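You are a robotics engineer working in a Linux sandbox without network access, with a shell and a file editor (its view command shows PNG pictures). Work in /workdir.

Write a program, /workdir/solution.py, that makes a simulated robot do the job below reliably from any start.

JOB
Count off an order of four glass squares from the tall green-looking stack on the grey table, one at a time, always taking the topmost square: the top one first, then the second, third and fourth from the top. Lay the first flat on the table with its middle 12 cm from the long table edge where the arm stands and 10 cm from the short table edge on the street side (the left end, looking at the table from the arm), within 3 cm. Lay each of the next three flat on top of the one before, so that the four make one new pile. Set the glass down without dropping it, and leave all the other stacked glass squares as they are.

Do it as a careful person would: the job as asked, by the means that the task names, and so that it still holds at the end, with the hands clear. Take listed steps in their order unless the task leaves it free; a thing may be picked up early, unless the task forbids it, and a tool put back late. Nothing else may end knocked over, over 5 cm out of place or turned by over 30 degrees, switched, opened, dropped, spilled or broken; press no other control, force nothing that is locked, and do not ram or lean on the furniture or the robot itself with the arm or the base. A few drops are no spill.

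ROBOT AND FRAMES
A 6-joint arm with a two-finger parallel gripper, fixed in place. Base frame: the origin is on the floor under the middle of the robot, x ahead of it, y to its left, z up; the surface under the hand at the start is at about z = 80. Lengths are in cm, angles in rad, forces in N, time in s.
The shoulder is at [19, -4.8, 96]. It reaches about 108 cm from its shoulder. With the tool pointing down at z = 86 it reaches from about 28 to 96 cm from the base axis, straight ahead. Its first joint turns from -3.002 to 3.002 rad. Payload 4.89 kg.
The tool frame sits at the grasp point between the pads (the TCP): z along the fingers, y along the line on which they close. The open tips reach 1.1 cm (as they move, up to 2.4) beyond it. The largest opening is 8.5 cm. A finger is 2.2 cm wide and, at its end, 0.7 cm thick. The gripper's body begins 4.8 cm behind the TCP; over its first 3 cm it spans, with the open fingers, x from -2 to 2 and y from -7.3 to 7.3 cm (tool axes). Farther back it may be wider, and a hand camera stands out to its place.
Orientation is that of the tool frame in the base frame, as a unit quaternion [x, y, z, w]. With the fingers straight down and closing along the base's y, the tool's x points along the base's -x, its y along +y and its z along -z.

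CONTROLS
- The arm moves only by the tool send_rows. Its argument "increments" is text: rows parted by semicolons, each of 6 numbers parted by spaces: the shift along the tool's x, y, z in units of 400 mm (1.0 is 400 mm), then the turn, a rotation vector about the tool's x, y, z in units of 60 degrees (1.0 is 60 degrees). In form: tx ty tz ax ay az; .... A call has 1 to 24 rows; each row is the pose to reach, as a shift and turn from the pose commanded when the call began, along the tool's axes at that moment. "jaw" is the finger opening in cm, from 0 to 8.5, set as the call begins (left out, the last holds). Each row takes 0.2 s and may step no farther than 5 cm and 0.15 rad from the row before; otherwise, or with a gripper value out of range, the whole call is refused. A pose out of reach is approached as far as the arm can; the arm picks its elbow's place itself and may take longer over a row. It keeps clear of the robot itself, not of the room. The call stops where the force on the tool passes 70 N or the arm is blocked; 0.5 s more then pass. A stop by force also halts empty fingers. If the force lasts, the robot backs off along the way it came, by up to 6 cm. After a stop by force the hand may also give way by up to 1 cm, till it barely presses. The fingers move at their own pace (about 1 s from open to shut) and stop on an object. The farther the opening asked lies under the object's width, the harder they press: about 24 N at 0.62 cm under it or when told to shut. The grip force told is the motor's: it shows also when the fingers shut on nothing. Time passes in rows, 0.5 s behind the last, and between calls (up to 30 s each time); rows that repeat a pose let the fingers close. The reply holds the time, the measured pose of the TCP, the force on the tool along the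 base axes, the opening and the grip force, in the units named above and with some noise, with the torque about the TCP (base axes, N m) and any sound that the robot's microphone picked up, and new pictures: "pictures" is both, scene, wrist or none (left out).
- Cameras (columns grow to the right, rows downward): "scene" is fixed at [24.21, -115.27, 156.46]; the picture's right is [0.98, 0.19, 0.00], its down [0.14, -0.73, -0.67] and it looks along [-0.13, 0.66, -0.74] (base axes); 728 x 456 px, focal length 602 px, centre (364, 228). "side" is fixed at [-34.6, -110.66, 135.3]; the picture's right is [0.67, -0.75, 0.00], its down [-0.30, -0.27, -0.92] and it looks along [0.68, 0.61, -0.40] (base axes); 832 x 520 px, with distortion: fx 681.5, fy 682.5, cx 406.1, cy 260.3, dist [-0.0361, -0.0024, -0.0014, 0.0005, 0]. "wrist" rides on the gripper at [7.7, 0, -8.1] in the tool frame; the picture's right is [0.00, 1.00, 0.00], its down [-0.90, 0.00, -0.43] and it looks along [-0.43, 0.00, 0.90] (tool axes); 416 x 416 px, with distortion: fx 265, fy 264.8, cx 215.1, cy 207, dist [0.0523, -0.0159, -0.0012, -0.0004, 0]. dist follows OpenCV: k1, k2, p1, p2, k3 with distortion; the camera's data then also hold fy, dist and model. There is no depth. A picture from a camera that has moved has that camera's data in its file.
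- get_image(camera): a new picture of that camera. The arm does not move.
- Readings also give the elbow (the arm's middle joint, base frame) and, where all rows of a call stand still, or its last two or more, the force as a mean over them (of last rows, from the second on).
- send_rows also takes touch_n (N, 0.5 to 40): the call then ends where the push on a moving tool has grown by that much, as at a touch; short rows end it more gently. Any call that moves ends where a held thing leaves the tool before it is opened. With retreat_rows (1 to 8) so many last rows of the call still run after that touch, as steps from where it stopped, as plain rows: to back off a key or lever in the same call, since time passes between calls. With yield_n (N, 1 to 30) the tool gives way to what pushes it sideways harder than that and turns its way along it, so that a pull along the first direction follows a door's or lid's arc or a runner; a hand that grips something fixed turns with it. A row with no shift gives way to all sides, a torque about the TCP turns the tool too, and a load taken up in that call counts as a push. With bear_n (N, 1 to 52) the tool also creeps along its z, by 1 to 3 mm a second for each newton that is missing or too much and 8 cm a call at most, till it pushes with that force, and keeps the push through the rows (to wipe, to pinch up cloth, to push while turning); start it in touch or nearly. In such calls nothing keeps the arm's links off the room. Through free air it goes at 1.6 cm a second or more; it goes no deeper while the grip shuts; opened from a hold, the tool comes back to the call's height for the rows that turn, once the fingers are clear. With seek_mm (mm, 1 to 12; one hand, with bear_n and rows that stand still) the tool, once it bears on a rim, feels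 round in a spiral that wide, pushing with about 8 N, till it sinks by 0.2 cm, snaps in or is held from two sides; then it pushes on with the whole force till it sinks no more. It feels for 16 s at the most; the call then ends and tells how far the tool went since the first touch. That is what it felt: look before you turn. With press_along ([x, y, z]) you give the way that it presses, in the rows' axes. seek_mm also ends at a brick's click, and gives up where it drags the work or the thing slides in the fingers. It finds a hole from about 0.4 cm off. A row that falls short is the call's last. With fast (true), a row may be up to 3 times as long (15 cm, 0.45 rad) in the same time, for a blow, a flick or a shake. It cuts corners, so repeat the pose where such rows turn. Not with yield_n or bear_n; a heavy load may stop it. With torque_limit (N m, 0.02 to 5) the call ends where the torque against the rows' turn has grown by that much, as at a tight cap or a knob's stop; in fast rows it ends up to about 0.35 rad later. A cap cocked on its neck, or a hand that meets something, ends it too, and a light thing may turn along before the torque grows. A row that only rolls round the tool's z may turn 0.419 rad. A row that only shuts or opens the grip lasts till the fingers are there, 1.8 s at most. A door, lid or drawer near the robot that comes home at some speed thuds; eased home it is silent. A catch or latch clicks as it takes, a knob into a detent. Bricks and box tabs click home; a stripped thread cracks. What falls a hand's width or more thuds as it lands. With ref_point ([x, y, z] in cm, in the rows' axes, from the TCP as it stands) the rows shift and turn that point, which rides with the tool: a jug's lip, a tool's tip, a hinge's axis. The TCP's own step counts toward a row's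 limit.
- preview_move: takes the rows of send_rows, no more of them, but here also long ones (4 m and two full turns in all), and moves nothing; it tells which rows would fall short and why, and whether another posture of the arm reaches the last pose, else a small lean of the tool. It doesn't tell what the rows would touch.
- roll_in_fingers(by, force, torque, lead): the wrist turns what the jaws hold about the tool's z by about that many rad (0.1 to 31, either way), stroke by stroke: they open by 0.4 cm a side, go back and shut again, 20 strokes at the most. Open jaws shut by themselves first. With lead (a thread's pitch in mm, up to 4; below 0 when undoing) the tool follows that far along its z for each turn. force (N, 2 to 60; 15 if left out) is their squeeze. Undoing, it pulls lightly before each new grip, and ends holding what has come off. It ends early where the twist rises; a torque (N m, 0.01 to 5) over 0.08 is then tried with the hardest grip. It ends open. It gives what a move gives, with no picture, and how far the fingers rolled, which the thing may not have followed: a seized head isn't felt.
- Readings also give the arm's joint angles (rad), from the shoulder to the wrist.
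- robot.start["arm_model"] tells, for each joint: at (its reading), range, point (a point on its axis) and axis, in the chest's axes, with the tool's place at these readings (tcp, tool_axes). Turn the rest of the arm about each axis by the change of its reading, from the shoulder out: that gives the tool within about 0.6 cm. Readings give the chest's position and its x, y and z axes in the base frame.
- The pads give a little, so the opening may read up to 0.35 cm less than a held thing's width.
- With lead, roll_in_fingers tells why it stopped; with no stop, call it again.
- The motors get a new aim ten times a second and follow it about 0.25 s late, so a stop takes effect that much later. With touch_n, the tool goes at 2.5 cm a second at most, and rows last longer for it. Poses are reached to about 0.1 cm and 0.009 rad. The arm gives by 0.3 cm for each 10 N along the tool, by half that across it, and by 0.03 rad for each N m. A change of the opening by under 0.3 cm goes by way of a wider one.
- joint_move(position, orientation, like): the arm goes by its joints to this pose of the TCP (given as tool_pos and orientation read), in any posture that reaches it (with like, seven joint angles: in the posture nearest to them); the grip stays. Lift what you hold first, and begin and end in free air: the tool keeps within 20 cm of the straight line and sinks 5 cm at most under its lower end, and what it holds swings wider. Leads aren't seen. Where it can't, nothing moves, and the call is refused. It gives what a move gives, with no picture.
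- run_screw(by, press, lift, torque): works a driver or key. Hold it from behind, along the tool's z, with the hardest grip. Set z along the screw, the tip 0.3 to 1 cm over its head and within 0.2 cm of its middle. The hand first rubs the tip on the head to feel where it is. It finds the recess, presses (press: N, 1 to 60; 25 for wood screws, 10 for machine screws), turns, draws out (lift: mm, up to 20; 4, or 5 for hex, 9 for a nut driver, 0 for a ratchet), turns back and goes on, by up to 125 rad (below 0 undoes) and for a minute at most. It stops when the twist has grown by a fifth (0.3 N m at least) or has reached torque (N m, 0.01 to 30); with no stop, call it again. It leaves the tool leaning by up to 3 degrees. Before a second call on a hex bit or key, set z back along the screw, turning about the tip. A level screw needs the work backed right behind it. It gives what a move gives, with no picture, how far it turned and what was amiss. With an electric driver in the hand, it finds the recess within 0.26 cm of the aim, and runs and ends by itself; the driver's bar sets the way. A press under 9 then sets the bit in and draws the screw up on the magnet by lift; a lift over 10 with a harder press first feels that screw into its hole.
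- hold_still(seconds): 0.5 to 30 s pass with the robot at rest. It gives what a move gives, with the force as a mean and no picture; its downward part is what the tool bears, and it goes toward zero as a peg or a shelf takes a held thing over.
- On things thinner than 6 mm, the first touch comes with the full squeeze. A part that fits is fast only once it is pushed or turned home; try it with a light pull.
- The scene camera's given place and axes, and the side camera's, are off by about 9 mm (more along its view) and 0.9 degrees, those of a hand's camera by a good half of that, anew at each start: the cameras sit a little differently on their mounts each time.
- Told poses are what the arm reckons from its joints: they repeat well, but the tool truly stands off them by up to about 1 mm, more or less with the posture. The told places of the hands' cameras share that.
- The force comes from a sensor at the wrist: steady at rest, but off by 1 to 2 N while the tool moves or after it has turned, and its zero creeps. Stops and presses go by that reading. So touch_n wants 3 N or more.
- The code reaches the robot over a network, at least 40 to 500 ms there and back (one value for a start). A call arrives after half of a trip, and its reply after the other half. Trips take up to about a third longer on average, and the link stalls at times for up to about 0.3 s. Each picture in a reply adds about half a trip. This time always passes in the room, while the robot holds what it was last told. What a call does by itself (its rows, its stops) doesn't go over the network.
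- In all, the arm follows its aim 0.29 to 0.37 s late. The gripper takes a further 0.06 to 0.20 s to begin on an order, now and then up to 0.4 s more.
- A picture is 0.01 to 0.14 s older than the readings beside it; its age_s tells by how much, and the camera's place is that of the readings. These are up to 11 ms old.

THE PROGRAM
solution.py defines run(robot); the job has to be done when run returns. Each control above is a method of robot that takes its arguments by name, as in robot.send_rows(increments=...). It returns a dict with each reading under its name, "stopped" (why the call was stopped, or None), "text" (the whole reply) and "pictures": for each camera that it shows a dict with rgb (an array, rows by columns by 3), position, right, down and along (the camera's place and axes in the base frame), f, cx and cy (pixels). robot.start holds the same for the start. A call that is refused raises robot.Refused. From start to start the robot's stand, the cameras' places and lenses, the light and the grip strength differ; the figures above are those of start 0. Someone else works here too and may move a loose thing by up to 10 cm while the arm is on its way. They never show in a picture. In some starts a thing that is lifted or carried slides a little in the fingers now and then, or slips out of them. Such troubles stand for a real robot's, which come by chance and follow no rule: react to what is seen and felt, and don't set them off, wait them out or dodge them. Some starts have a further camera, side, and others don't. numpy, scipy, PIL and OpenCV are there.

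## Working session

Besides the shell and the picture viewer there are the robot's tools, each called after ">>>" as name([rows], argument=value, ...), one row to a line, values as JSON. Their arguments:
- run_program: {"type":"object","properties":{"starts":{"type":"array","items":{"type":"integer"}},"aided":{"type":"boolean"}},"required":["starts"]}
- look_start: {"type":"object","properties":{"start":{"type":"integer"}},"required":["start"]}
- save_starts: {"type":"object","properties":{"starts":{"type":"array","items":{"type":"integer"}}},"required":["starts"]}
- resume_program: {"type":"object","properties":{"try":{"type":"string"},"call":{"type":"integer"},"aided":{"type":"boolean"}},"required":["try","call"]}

Start 0 reads:
time_s: 0.0
tool_pos: [-0.36, -56.07, 113.15]
orientation: [0.0, 1.0, -0.001, -0.001]
contact_force: [0.0, 0.0, 0.0]
moment: [0.0, 0.0, 0.0]
grip_width: 8.52
finger_force: 0.0
joint angles: [-1.923, 0.133, 0.0, 1.459, 1.593, 1.571, -1.923]
elbow: [4.7, -5.49, 138.11]
chest position: [0.01, -0.0, 95.99]
chest axes: [[1.0, 0.0, 0.0], [0.0, 1.0, 0.0], [0.0, 0.0, 1.0]]
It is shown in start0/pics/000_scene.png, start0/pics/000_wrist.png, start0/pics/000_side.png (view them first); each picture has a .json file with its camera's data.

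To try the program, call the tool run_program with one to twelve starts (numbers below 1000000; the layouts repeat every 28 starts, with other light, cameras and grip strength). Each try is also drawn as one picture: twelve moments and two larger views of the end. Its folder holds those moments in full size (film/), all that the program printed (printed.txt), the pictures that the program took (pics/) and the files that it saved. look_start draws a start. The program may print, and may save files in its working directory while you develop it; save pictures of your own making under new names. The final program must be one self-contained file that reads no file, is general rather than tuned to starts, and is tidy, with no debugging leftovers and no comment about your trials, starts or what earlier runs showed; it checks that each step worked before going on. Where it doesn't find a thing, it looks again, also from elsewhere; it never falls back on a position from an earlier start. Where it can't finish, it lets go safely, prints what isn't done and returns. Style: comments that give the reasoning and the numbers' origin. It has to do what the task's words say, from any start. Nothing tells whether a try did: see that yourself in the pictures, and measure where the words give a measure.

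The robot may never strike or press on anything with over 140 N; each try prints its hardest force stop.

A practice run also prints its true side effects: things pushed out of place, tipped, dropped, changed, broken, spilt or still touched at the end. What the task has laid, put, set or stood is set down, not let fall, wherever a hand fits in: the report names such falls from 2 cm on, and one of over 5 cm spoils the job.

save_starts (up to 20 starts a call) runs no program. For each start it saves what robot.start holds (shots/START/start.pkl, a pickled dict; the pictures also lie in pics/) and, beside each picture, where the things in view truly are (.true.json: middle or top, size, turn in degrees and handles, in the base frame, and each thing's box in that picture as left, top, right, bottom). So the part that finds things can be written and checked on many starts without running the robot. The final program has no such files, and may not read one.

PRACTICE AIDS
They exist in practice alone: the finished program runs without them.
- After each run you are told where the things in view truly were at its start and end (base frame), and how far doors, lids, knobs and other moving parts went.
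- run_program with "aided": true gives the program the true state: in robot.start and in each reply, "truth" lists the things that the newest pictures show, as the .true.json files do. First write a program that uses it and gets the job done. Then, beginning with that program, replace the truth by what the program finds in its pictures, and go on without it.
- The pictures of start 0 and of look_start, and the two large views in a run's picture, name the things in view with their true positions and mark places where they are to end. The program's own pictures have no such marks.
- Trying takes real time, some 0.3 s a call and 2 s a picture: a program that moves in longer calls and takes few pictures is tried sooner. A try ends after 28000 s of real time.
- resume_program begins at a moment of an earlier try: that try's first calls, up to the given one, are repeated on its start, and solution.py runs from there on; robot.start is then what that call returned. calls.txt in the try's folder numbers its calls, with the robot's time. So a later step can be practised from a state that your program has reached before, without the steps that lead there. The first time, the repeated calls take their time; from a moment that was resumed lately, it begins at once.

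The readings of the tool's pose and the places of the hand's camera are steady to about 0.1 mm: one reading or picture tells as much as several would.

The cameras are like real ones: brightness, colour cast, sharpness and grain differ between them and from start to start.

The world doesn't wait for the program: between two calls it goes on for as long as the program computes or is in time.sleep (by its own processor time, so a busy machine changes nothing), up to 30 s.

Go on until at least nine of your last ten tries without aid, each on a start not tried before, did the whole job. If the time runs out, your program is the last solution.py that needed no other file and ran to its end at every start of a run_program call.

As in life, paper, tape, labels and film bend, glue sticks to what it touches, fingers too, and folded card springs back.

```bash
cd /workdir; ls -laR . | head -50; cat start0/pics/*.json
```

```text
.:
total 16
drwxr-xr-x  4 agent agent 4096 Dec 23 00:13 .
drwxr-xr-x 22 root  root  4096 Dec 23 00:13 ..
drwxr-xr-x  2 agent agent 4096 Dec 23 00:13 pics
drwxr-xr-x  3 agent agent 4096 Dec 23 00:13 start0

./pics:
total 8
drwxr-xr-x 2 agent agent 4096 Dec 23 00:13 .
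drwxr-xr-x 4 agent agent 4096 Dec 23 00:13 ..

./start0:
total 12
drwxr-xr-x 3 agent agent 4096 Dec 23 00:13 .
drwxr-xr-x 4 agent agent 4096 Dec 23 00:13 ..
drwxr-xr-x 2 agent agent 4096 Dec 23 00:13 pics

./start0/pics:
total 1308
drwxr-xr-x 2 agent agent   4096 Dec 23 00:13 .
drwxr-xr-x 3 agent agent   4096 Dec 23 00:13 ..
-rw-r--r-- 1 agent agent    196 Jan  1  1970 000_scene.json
-rw-r--r-- 1 agent agent 557806 Jan  1  1970 000_scene.png
-rw-r--r-- 1 agent agent    277 Jan  1  1970 000_side.json
-rw-r--r-- 1 agent agent 516833 Jan  1  1970 000_side.png
-rw-r--r-- 1 agent agent    276 Jan  1  1970 000_wrist.json
-rw-r--r-- 1 agent agent 236175 Jan  1  1970 000_wrist.png
{"position": [24.21, -115.27, 156.46], "right": [0.9821, 0.1884, 0.0], "down": [0.1392, -0.7256, -0.6738], "along": [-0.127, 0.6618, -0.7389], "f": 602.4, "cx": 364.0, "cy": 228.0, "age_s": 0.066}{"position": [-34.6, -110.66, 135.3], "right": [0.6654, -0.7465, 0.0], "down": [-0.3004, -0.2678, -0.9154], "along": [0.6834, 0.6091, -0.4024], "f": 681.5, "cx": 406.1, "cy": 260.3, "fy": 682.5, "dist": [-0.0361, -0.0024, -0.0014, 0.0005, 0], "model": "radial", "age_s": 0.068}{"position": [-8.05, -56.08, 121.34], "right": [-0.0013, 1.0, -0.0015], "down": [0.9032, 0.0018, 0.4294], "along": [0.4294, -0.0008, -0.9032], "f": 265.0, "cx": 215.1, "cy": 207.0, "fy": 264.8, "dist": [0.0523, -0.0159, -0.0012, -0.0004, 0], "model": "radial", "age_s": 0.034}
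```

View /workdir/start0/pics/000_scene.png

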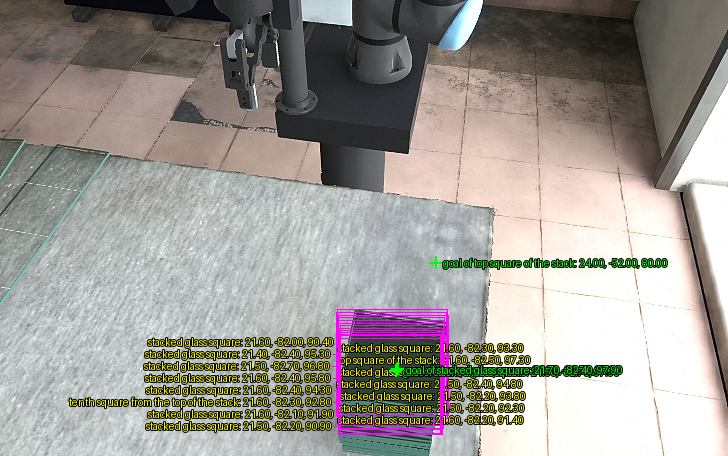

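View /workdir/start0/pics/000_wrist.png

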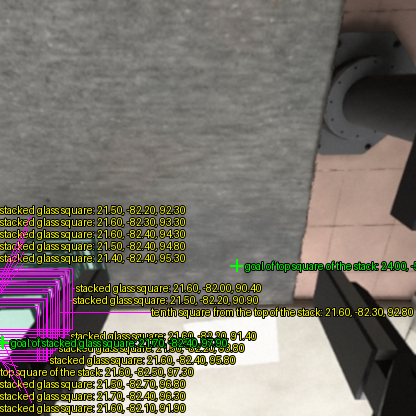

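View /workdir/start0/pics/000_side.png

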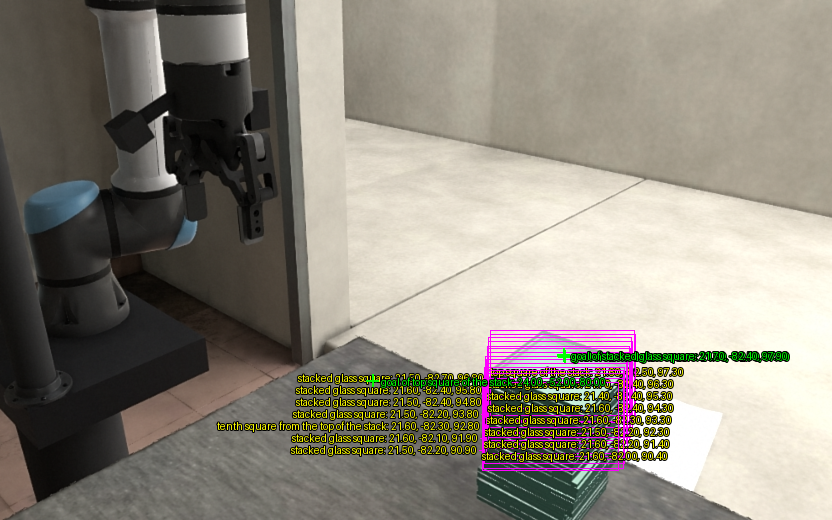

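>>> save_starts(starts=[0,1,2,3,4,5,6,7,8,9,10,11,12,13,14,15,16,17,18,19])

```text
shots/0: start.pkl, pics/000_scene.true.json, pics/000_wrist.true.json, pics/000_side.true.json
shots/1: start.pkl, pics/000_scene.true.json, pics/000_wrist.true.json, pics/000_side.true.json
shots/2: start.pkl, pics/000_scene.true.json, pics/000_wrist.true.json, pics/000_side.true.json
shots/3: start.pkl, pics/000_scene.true.json, pics/000_wrist.true.json, pics/000_side.true.json
shots/4: start.pkl, pics/000_scene.true.json, pics/000_wrist.true.json, pics/000_side.true.json
shots/5: start.pkl, pics/000_scene.true.json, pics/000_wrist.true.json, pics/000_side.true.json
shots/6: start.pkl, pics/000_scene.true.json, pics/000_wrist.true.json, pics/000_side.true.json
shots/7: start.pkl, pics/000_scene.true.json, pics/000_wrist.true.json, pics/000_side.true.json
shots/8: start.pkl, pics/000_scene.true.json, pics/000_wrist.true.json, pics/000_side.true.json
shots/9: start.pkl, pics/000_scene.true.json, pics/000_wrist.true.json, pics/000_side.true.json
shots/10: start.pkl, pics/000_scene.true.json, pics/000_wrist.true.json, pics/000_side.true.json
shots/11: start.pkl, pics/000_scene.true.json, pics/000_wrist.true.json, pics/000_side.true.json
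shots/12: start.pkl, pics/000_scene.true.json, pics/000_wrist.true.json, pics/000_side.true.json
shots/13: start.pkl, pics/000_scene.true.json, pics/000_wrist.true.json, pics/000_side.true.json
shots/14: start.pkl, pics/000_scene.true.json, pics/000_wrist.true.json, pics/000_side.true.json
shots/15: start.pkl, pics/000_scene.true.json, pics/000_wrist.true.json, pics/000_side.true.json
shots/16: start.pkl, pics/000_scene.true.json, pics/000_wrist.true.json, pics/000_side.true.json
shots/17: start.pkl, pics/000_scene.true.json, pics/000_wrist.true.json, pics/000_side.true.json
shots/18: start.pkl, pics/000_scene.true.json, pics/000_wrist.true.json, pics/000_side.true.json
shots/19: start.pkl, pics/000_scene.true.json, pics/000_wrist.true.json, pics/000_side.true.json
```

>>> save_starts(starts=[20,21,22,23,24,25,26,27,28,29,30,31,32,33,34,35,36,37,38,39])

```text
shots/20: start.pkl, pics/000_scene.true.json, pics/000_wrist.true.json, pics/000_side.true.json
shots/21: start.pkl, pics/000_scene.true.json, pics/000_wrist.true.json, pics/000_side.true.json
shots/22: start.pkl, pics/000_scene.true.json, pics/000_wrist.true.json, pics/000_side.true.json
shots/23: start.pkl, pics/000_scene.true.json, pics/000_wrist.true.json, pics/000_side.true.json
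shots/24: start.pkl, pics/000_scene.true.json, pics/000_wrist.true.json, pics/000_side.true.json
shots/25: start.pkl, pics/000_scene.true.json, pics/000_wrist.true.json, pics/000_side.true.json
shots/26: start.pkl, pics/000_scene.true.json, pics/000_wrist.true.json, pics/000_side.true.json
shots/27: start.pkl, pics/000_scene.true.json, pics/000_wrist.true.json, pics/000_side.true.json
shots/28: start.pkl, pics/000_scene.true.json, pics/000_wrist.true.json, pics/000_side.true.json
shots/29: start.pkl, pics/000_scene.true.json, pics/000_wrist.true.json, pics/000_side.true.json
shots/30: start.pkl, pics/000_scene.true.json, pics/000_wrist.true.json, pics/000_side.true.json
shots/31: start.pkl, pics/000_scene.true.json, pics/000_wrist.true.json, pics/000_side.true.json
shots/32: start.pkl, pics/000_scene.true.json, pics/000_wrist.true.json, pics/000_side.true.json
shots/33: start.pkl, pics/000_scene.true.json, pics/000_wrist.true.json, pics/000_side.true.json
shots/34: start.pkl, pics/000_scene.true.json, pics/000_wrist.true.json, pics/000_side.true.json
shots/35: start.pkl, pics/000_scene.true.json, pics/000_wrist.true.json, pics/000_side.true.json
shots/36: start.pkl, pics/000_scene.true.json, pics/000_wrist.true.json, pics/000_side.true.json
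shots/37: start.pkl, pics/000_scene.true.json, pics/000_wrist.true.json, pics/000_side.true.json
shots/38: start.pkl, pics/000_scene.true.json, pics/000_wrist.true.json, pics/000_side.true.json
shots/39: start.pkl, pics/000_scene.true.json, pics/000_wrist.true.json, pics/000_side.true.json
```

```bash
cd /workdir; ls shots/0 shots/0/pics; cat shots/0/pics/000_scene.true.json; echo; python3 -c "
import pickle
d=pickle.load(open('shots/0/start.pkl','rb'))
for k,v in d.items():
    if k!='pictures': print(k,repr(v))
for c,p in d['pictures'].items(): print(c,{k:(v if k!='rgb' else v.shape) for k,v in p.items()})
"; nproc; free -g; pip list 2>/dev/null
```

```text
shots/0:
pics
start.pkl

shots/0/pics:
000_scene.json
000_scene.png
000_scene.true.json
000_side.json
000_side.png
000_side.true.json
000_wrist.json
000_wrist.png
000_wrist.true.json
{"time_s": 0.0, "things": [{"name": "top square of the stack", "centre": [21.6, -82.5, 97.3], "size": [10.9, 10.9, 0.5], "yaw": -179.0, "tilt": 1, "foot_top_z": [97.0, 97.6], "box": [337, 309, 447, 411]}, {"name": "cutting table street corner", "top": [21.0, -56.0, 80.0], "size": [16.0, 16.0], "yaw": 180.0}, {"name": "stacked glass square", "centre": [21.5, -82.7, 96.8], "size": [10.9, 10.9, 0.5], "yaw": -180.0, "tilt": 1, "foot_top_z": [96.5, 97.1], "box": [336, 312, 446, 415]}, {"name": "stacked glass square", "centre": [21.7, -82.4, 96.3], "size": [10.9, 10.9, 0.5], "yaw": -180.0, "tilt": 1, "foot_top_z": [96.0, 96.6], "box": [338, 315, 448, 415]}, {"name": "stacked glass square", "centre": [21.6, -82.4, 95.8], "size": [10.9, 10.9, 0.5], "yaw": 180.0, "tilt": 1, "foot_top_z": [95.5, 96.1], "box": [337, 315, 447, 418]}, {"name": "stacked glass square", "centre": [21.4, -82.4, 95.3], "size": [10.9, 10.9, 0.5], "yaw": -179.0, "tilt":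 1, "foot_top_z": [95.0, 95.6], "box": [337, 317, 444, 418]}, {"name": "stacked glass square", "centre": [21.5, -82.4, 94.8], "size": [10.9, 10.9, 0.5], "yaw": -179.0, "tilt": 1, "foot_top_z": [94.5, 95.1], "box": [337, 320, 444, 421]}, {"name": "stacked glass square", "centre": [21.6, -82.4, 94.3], "size": [10.9, 10.9, 0.5], "yaw": -179.0, "tilt": 1, "foot_top_z": [94.0, 94.6], "box": [338, 323, 444, 422]}, {"name": "stacked glass square", "centre": [21.5, -82.2, 93.8], "size": [10.9, 10.9, 0.5], "yaw": -179.0, "tilt": 1, "foot_top_z": [93.5, 94.1], "box": [340, 325, 443, 422]}, {"name": "stacked glass square", "centre": [21.6, -82.3, 93.3], "size": [10.9, 10.9, 0.5], "yaw": -179.0, "tilt": 1, "foot_top_z": [93.0, 93.7], "box": [338, 325, 443, 425]}, {"name": "tenth square from the top of the stack", "centre": [21.6, -82.3, 92.8], "size": [10.9, 10.9, 0.5], "yaw": -179.0, "tilt": 1, "foot_top_z": [92.5, 93.2], "box": [338, 328, 443, 428]}, {"name": "stacked glass square", "centre": [21.5, -82.2, 92.3], "size": [10.9, 10.9, 0.5], "yaw": -179.0, "tilt": 1, "foot_top_z": [92.0, 92.7], "box": [339, 330, 442, 428]}, {"name": "stacked glass square", "centre": [21.6, -82.1, 91.9], "size": [10.9, 10.9, 0.5], "yaw": -178.0, "tilt": 1, "foot_top_z": [91.5, 92.2], "box": [340, 332, 442, 429]}, {"name": "stacked glass square", "centre": [21.6, -82.2, 91.4], "size": [10.9, 10.9, 0.5], "yaw": 180.0, "tilt": 1, "foot_top_z": [91.1, 91.7], "box": [338, 334, 441, 433]}, {"name": "stacked glass square", "centre": [21.5, -82.2, 90.9], "size": [10.9, 10.9, 0.5], "yaw": -180.0, "tilt": 0, "foot_top_z": [90.6, 91.2], "box": [338, 335, 440, 434]}, {"name": "stacked glass square", "centre": [21.6, -82.0, 90.4], "size": [10.9, 10.9, 0.5], "yaw": -179.0, "tilt": 0, "foot_top_z": [90.1, 90.7], "box":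 [340, 338, 442, 434]}]}
stopped None
text 'time_s: 0.0\ntool_pos: [-0.36, -56.07, 113.15]\norientation: [0.0, 1.0, -0.001, -0.001]\ncontact_force: [0.0, 0.0, 0.0]\nmoment: [0.0, 0.0, 0.0]\ngrip_width: 8.52\nfinger_force: 0.0\njoint angles: [-1.923, 0.133, 0.0, 1.459, 1.593, 1.571, -1.923]\nelbow: [4.7, -5.49, 138.11]\nchest position: [0.01, -0.0, 95.99]\nchest axes: [[1.0, 0.0, 0.0], [0.0, 1.0, 0.0], [0.0, 0.0, 1.0]]'
time_s 0.0
tool_pos [-0.36, -56.07, 113.15]
orientation [0.0, 1.0, -0.001, -0.001]
contact_force [0.0, 0.0, 0.0]
moment [0.0, 0.0, 0.0]
grip_width 8.52
finger_force 0.0
joint angles [-1.923, 0.133, 0.0, 1.459, 1.593, 1.571, -1.923]
elbow [4.7, -5.49, 138.11]
chest position [0.01, -0.0, 95.99]
chest axes [[1.0, 0.0, 0.0], [0.0, 1.0, 0.0], [0.0, 0.0, 1.0]]
arm_model {'at': [-1.92318, 0.13212, 0.0, 1.4591, 1.59296, 1.57132, -1.92335], 'range': [[-2.96706, 2.96706], [-1.65806, 1.95477], [0.0, 0.0], [0.03491, 2.86234], [-1.15192, 4.76475], [-2.96706, 2.96706], [-3.05433, 3.05433]], 'point': [[6.0, 0.0, 0.0], [18.95, -4.76, 0.0], [18.95, -4.76, 0.0], [4.72, -5.5, 42.13], [-8.8, -42.28, 41.33], [3.12, -46.66, 41.33], [-0.34, -56.06, 31.35]], 'axis': [[0.0, 0.0, 1.0], [0.9386, -0.3451, 0.0], [0.0, 0.0, 0.0], [0.9386, -0.3451, 0.0], [-0.9386, 0.3451, 0.0], [0.3451, 0.9386, -0.0017], [-0.0011, -0.0014, -1.0]], 'slides': [False, False, False, False, False, False, False], 'tcp': [-0.36, -56.08, 17.14], 'tool_axes': [[-1.0, -0.0002, 0.0011], [-0.0002, 1.0, -0.0014], [-0.0011, -0.0014, -1.0]]}
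scene {'position': array([  24.21, -115.27,  156.46]), 'right': array([0.9821, 0.1884, 0.    ]), 'down': array([ 0.1392, -0.7256, -0.6738]), 'along': array([-0.127 ,  0.6618, -0.7389]), 'f': 602.4, 'cx': 364.0, 'cy': 228.0, 'age_s': 0.066, 'rgb': (456, 728, 3)}
wrist {'position': array([ -8.05, -56.08, 121.34]), 'right': array([-0.0013,  1.    , -0.0015]), 'down': array([0.9032, 0.0018, 0.4294]), 'along': array([ 4.294e-01, -8.000e-04, -9.032e-01]), 'f': 265.0, 'cx': 215.1, 'cy': 207.0, 'fy': 264.8, 'dist': array([ 0.0523, -0.0159, -0.0012, -0.0004,  0.    ]), 'model': 'radial', 'age_s': 0.034, 'rgb': (416, 416, 3)}
side {'position': array([ -34.6 , -110.66,  135.3 ]), 'right': array([ 0.6654, -0.7465,  0.    ]), 'down': array([-0.3004, -0.2678, -0.9154]), 'along': array([ 0.6834,  0.6091, -0.4024]), 'f': 681.5, 'cx': 406.1, 'cy': 260.3, 'fy': 682.5, 'dist': array([-0.0361, -0.0024, -0.0014,  0.0005,  0.    ]), 'model': 'radial', 'age_s': 0.068, 'rgb': (520, 832, 3)}
2
               total        used        free      shared  buff/cache   available
Mem:               3           0           3           0           0           3
Swap:              0           0           0
```

```bash
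cd /workdir; cat > summ.py <<'E'
import pickle,json,glob,numpy as np
for s in range(40):
    d=pickle.load(open(f'shots/{s}/start.pkl','rb'))
    th={}
    for c in d['pictures']:
        for t in json.load(open(f'shots/{s}/pics/000_{c}.true.json'))['things']:
            th.setdefault(t['name'],t)
    t=th.get('top square of the stack'); c=th.get('cutting table street corner')
    print(s,d['tool_pos'],d['orientation'],d['chest position'][2],list(d['pictures']),t and (t['centre'],t['size'],t['yaw'],t['tilt']),c and (c['top'],c['yaw']),[k for k in th if 'square' not in k and 'corner' not in k])
E
python3 summ.py
python3 -c "
from PIL import Image
for c,(w,h),n in (('scene',(546,342),3),('wrist',(312,312),5),('side',(546,342),3)):
    m=Image.new('RGB',(w*n,h*4))
    for i in range(n*4):
        m.paste(Image.open(f'shots/{i}/pics/000_{c}.png').resize((w,h)),((i%n)*w,(i//n)*h))
    m.save(f'm_{c}.png')
"; python3 -c "import cv2,scipy,numpy;print(cv2.__version__,scipy.__version__,numpy.__version__)"; python3 -c "import mujoco"; python3 -c "import matplotlib"
```

```text
0 [-0.36, -56.07, 113.15] [0.0, 1.0, -0.001, -0.001] 95.99 ['scene', 'wrist', 'side'] ([21.6, -82.5, 97.3], [10.9, 10.9, 0.5], -179.0, 1) ([21.0, -56.0, 80.0], 180.0) []
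1 [-0.66, -47.43, 122.99] [0.001, 1.0, 0.0, 0.0] 95.99 ['scene', 'wrist', 'side'] ([26.5, -87.5, 97.3], [10.9, 10.9, 0.5], -179.0, 1) ([26.0, -61.0, 80.0], 180.0) []
2 [52.28, -23.6, 118.84] [-0.001, 1.0, 0.0, -0.001] 96.01 ['scene', 'wrist', 'side'] ([31.5, -82.5, 97.3], [10.9, 10.9, 0.5], -179.0, 1) ([31.0, -56.0, 80.0], 180.0) []
3 [33.83, -30.68, 125.36] [0.0, 1.0, 0.0, 0.0] 96.0 ['scene', 'wrist', 'side'] ([26.6, -77.5, 97.3], [10.9, 10.9, 0.5], -179.0, 1) ([26.0, -51.0, 80.0], 180.0) []
4 [-1.59, -47.31, 117.3] [0.0, 1.0, 0.0, -0.001] 96.01 ['scene', 'wrist', 'side'] ([26.6, -82.5, 97.3], [10.9, 10.9, 0.5], -179.0, 1) ([26.0, -56.0, 80.0], 180.0) []
5 [-23.94, -73.81, 113.15] [0.001, 1.0, 0.0, 0.0] 95.99 ['scene', 'wrist', 'side'] ([21.5, -82.5, 97.3], [10.9, 10.9, 0.5], -179.0, 1) ([21.0, -56.0, 80.0], 180.0) []
6 [-5.23, -54.25, 126.1] [0.001, 1.0, 0.0, 0.0] 95.99 ['scene', 'wrist', 'side'] ([26.6, -87.5, 97.3], [10.9, 10.9, 0.5], -179.0, 1) ([26.0, -61.0, 80.0], 180.0) []
7 [51.34, -28.54, 117.04] [0.0, 1.0, 0.0, 0.0] 96.0 ['scene', 'wrist', 'side'] ([31.6, -82.5, 97.3], [10.9, 10.9, 0.5], -179.0, 1) ([31.0, -56.0, 80.0], 180.0) []
8 [33.46, -33.62, 125.53] [0.0, 1.0, 0.0, 0.001] 96.0 ['scene', 'wrist', 'side'] ([26.6, -77.5, 97.3], [10.9, 10.9, 0.5], -179.0, 1) ([26.0, -51.0, 80.0], 180.0) []
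9 [49.06, -27.09, 120.06] [0.0, 1.0, 0.0, 0.0] 95.99 ['scene', 'wrist', 'side'] ([26.6, -82.5, 97.3], [10.9, 10.9, 0.5], -179.0, 1) ([26.0, -56.0, 80.0], 180.0) []
10 [29.43, -37.18, 121.78] [0.001, 1.0, 0.0, 0.0] 96.01 ['scene', 'wrist', 'side'] ([21.6, -82.5, 97.3], [10.9, 10.9, 0.5], -179.0, 1) ([21.0, -56.0, 80.0], 180.0) []
11 [-27.59, -72.51, 113.12] [0.001, 1.0, 0.0, 0.0] 96.01 ['scene', 'wrist', 'side'] ([26.5, -87.5, 97.3], [10.9, 10.9, 0.5], -179.0, 1) ([26.0, -61.0, 80.0], 180.0) []
12 [34.55, -44.1, 117.74] [0.001, 1.0, 0.001, 0.0] 96.01 ['scene', 'wrist', 'side'] ([31.6, -82.5, 97.3], [10.9, 10.9, 0.5], -179.0, 1) ([31.0, -56.0, 80.0], 180.0) []
13 [50.73, -23.79, 120.15] [0.0, 1.0, 0.0, 0.0] 95.99 ['scene', 'wrist', 'side'] ([26.6, -77.5, 97.3], [10.9, 10.9, 0.5], -179.0, 1) ([26.0, -51.0, 80.0], 180.0) []
14 [16.74, -44.45, 123.8] [0.002, 1.0, 0.0, 0.001] 95.99 ['scene', 'wrist', 'side'] ([26.5, -82.5, 97.3], [10.9, 10.9, 0.5], -179.0, 1) ([26.0, -56.0, 80.0], 180.0) []
15 [35.46, -43.35, 115.69] [0.001, 1.0, 0.001, 0.0] 96.0 ['scene', 'wrist', 'side'] ([21.6, -82.5, 97.3], [10.9, 10.9, 0.5], -179.0, 1) ([21.0, -56.0, 80.0], 180.0) []
16 [24.54, -50.38, 117.57] [0.0, 1.0, 0.0, 0.0] 96.0 ['scene', 'wrist', 'side'] ([26.6, -87.5, 97.3], [10.9, 10.9, 0.5], -179.0, 1) ([26.0, -61.0, 80.0], 180.0) []
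17 [6.2, -55.7, 123.49] [0.001, 1.0, 0.0, 0.0] 96.0 ['scene', 'wrist', 'side'] ([31.5, -82.5, 97.3], [10.9, 10.9, 0.5], -179.0, 1) ([31.0, -56.0, 80.0], 180.0) []
18 [47.42, -29.89, 123.36] [0.001, 1.0, 0.0, 0.0] 96.01 ['scene', 'wrist', 'side'] ([26.5, -77.5, 97.3], [10.9, 10.9, 0.5], -179.0, 1) ([26.0, -51.0, 80.0], 180.0) []
19 [2.63, -55.01, 113.21] [0.0, 1.0, -0.001, 0.0] 96.0 ['scene', 'wrist', 'side'] ([26.6, -82.5, 97.3], [10.9, 10.9, 0.5], -179.0, 1) ([26.0, -56.0, 80.0], 180.0) []
20 [17.93, -49.23, 118.75] [0.0, 1.0, 0.0, 0.0] 96.01 ['scene', 'wrist', 'side'] ([21.6, -82.5, 97.3], [10.9, 10.9, 0.5], -179.0, 1) ([21.0, -56.0, 80.0], 180.0) []
21 [28.75, -42.45, 121.41] [0.0, 1.0, -0.001, 0.0] 96.0 ['scene', 'wrist', 'side'] ([26.5, -87.5, 97.3], [10.9, 10.9, 0.5], -179.0, 1) ([26.0, -61.0, 80.0], 180.0) []
22 [49.06, -27.11, 121.36] [0.0, 1.0, 0.001, -0.001] 96.0 ['scene', 'wrist', 'side'] ([31.5, -82.5, 97.3], [10.9, 10.9, 0.5], -179.0, 1) ([31.0, -56.0, 80.0], 180.0) []
23 [41.18, -23.18, 115.65] [0.001, 1.0, 0.0, 0.0] 95.98 ['scene', 'wrist', 'side'] ([26.6, -77.5, 97.3], [10.9, 10.9, 0.5], -179.0, 1) ([26.0, -51.0, 80.0], 180.0) []
24 [41.2, -23.49, 125.84] [0.0, 1.0, 0.0, 0.0] 96.01 ['scene', 'wrist', 'side'] ([26.6, -82.5, 97.3], [10.9, 10.9, 0.5], -179.0, 1) ([26.0, -56.0, 80.0], 180.0) []
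25 [26.54, -39.33, 125.61] [0.001, 1.0, -0.001, 0.0] 96.01 ['scene', 'wrist', 'side'] ([21.5, -82.5, 97.3], [10.9, 10.9, 0.5], -179.0, 1) ([21.0, -56.0, 80.0], 180.0) []
26 [17.42, -44.13, 123.92] [0.002, 1.0, -0.002, 0.0] 96.01 ['scene', 'wrist', 'side'] ([26.5, -87.5, 97.3], [10.9, 10.9, 0.5], -179.0, 1) ([26.0, -61.0, 80.0], 180.0) []
27 [3.22, -47.34, 117.22] [0.0, 1.0, 0.0, 0.0] 95.99 ['scene', 'wrist', 'side'] ([31.6, -82.5, 97.3], [10.9, 10.9, 0.5], -179.0, 1) ([31.0, -56.0, 80.0], 180.0) []
28 [46.39, -28.69, 122.61] [0.0, 1.0, 0.0, 0.0] 96.0 ['scene', 'wrist', 'side'] ([21.6, -82.5, 97.3], [10.9, 10.9, 0.5], -179.0, 1) ([21.0, -56.0, 80.0], 180.0) []
29 [35.08, -40.11, 121.39] [0.001, 1.0, 0.0, 0.0] 96.01 ['scene', 'wrist', 'side'] ([26.5, -87.5, 97.3], [10.9, 10.9, 0.5], -179.0, 1) ([26.0, -61.0, 80.0], 180.0) []
30 [1.35, -47.43, 120.78] [0.0, 1.0, 0.0, 0.0] 95.98 ['scene', 'wrist', 'side'] ([31.5, -82.5, 97.3], [10.9, 10.9, 0.5], -179.0, 1) ([31.0, -56.0, 80.0], 180.0) []
31 [33.17, -33.15, 117.9] [0.0, 1.0, 0.0, 0.0] 95.99 ['scene', 'wrist', 'side'] ([26.5, -77.5, 97.3], [10.9, 10.9, 0.5], -179.0, 1) ([26.0, -51.0, 80.0], 180.0) []
32 [11.19, -48.01, 115.8] [-0.001, 1.0, 0.0, 0.0] 96.0 ['scene', 'wrist', 'side'] ([26.6, -82.5, 97.3], [10.9, 10.9, 0.5], -179.0, 1) ([26.0, -56.0, 80.0], 180.0) []
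33 [16.99, -44.35, 124.31] [0.0, 1.0, -0.002, 0.0] 96.0 ['scene', 'wrist', 'side'] ([21.5, -82.5, 97.3], [10.9, 10.9, 0.5], -179.0, 1) ([21.0, -56.0, 80.0], 180.0) []
34 [-3.58, -52.63, 116.66] [0.0, 1.0, 0.001, -0.001] 96.0 ['scene', 'wrist', 'side'] ([26.6, -87.5, 97.3], [10.9, 10.9, 0.5], -179.0, 1) ([26.0, -61.0, 80.0], 180.0) []
35 [43.8, -33.21, 125.54] [0.0, 1.0, 0.001, -0.001] 96.02 ['scene', 'wrist', 'side'] ([31.6, -82.5, 97.3], [10.9, 10.9, 0.5], -179.0, 1) ([31.0, -56.0, 80.0], 180.0) []
36 [25.33, -40.12, 120.11] [0.0, 1.0, 0.0, 0.0] 96.0 ['scene', 'wrist', 'side'] ([26.6, -77.5, 97.3], [10.9, 10.9, 0.5], -179.0, 1) ([26.0, -51.0, 80.0], 180.0) []
37 [34.5, -26.03, 122.99] [0.0, 1.0, 0.0, 0.0] 96.01 ['scene', 'wrist', 'side'] ([26.6, -82.5, 97.3], [10.9, 10.9, 0.5], -179.0, 1) ([26.0, -56.0, 80.0], 180.0) []
38 [33.46, -39.74, 117.6] [0.0, 1.0, 0.0, 0.0] 96.0 ['scene', 'wrist', 'side'] ([21.6, -82.5, 97.3], [10.9, 10.9, 0.5], -179.0, 1) ([21.0, -56.0, 80.0], 180.0) []
39 [39.07, -40.17, 120.11] [0.0, 1.0, 0.0, 0.0] 95.99 ['scene', 'wrist', 'side'] ([26.6, -87.5, 97.3], [10.9, 10.9, 0.5], -179.0, 1) ([26.0, -61.0, 80.0], 180.0) []
4.12.0 1.16.1 2.3.5Traceback (most recent call last):
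  File "<string>", line 1, in <module>
    import matplotlib
ModuleNotFoundError: No module named 'matplotlib'
```

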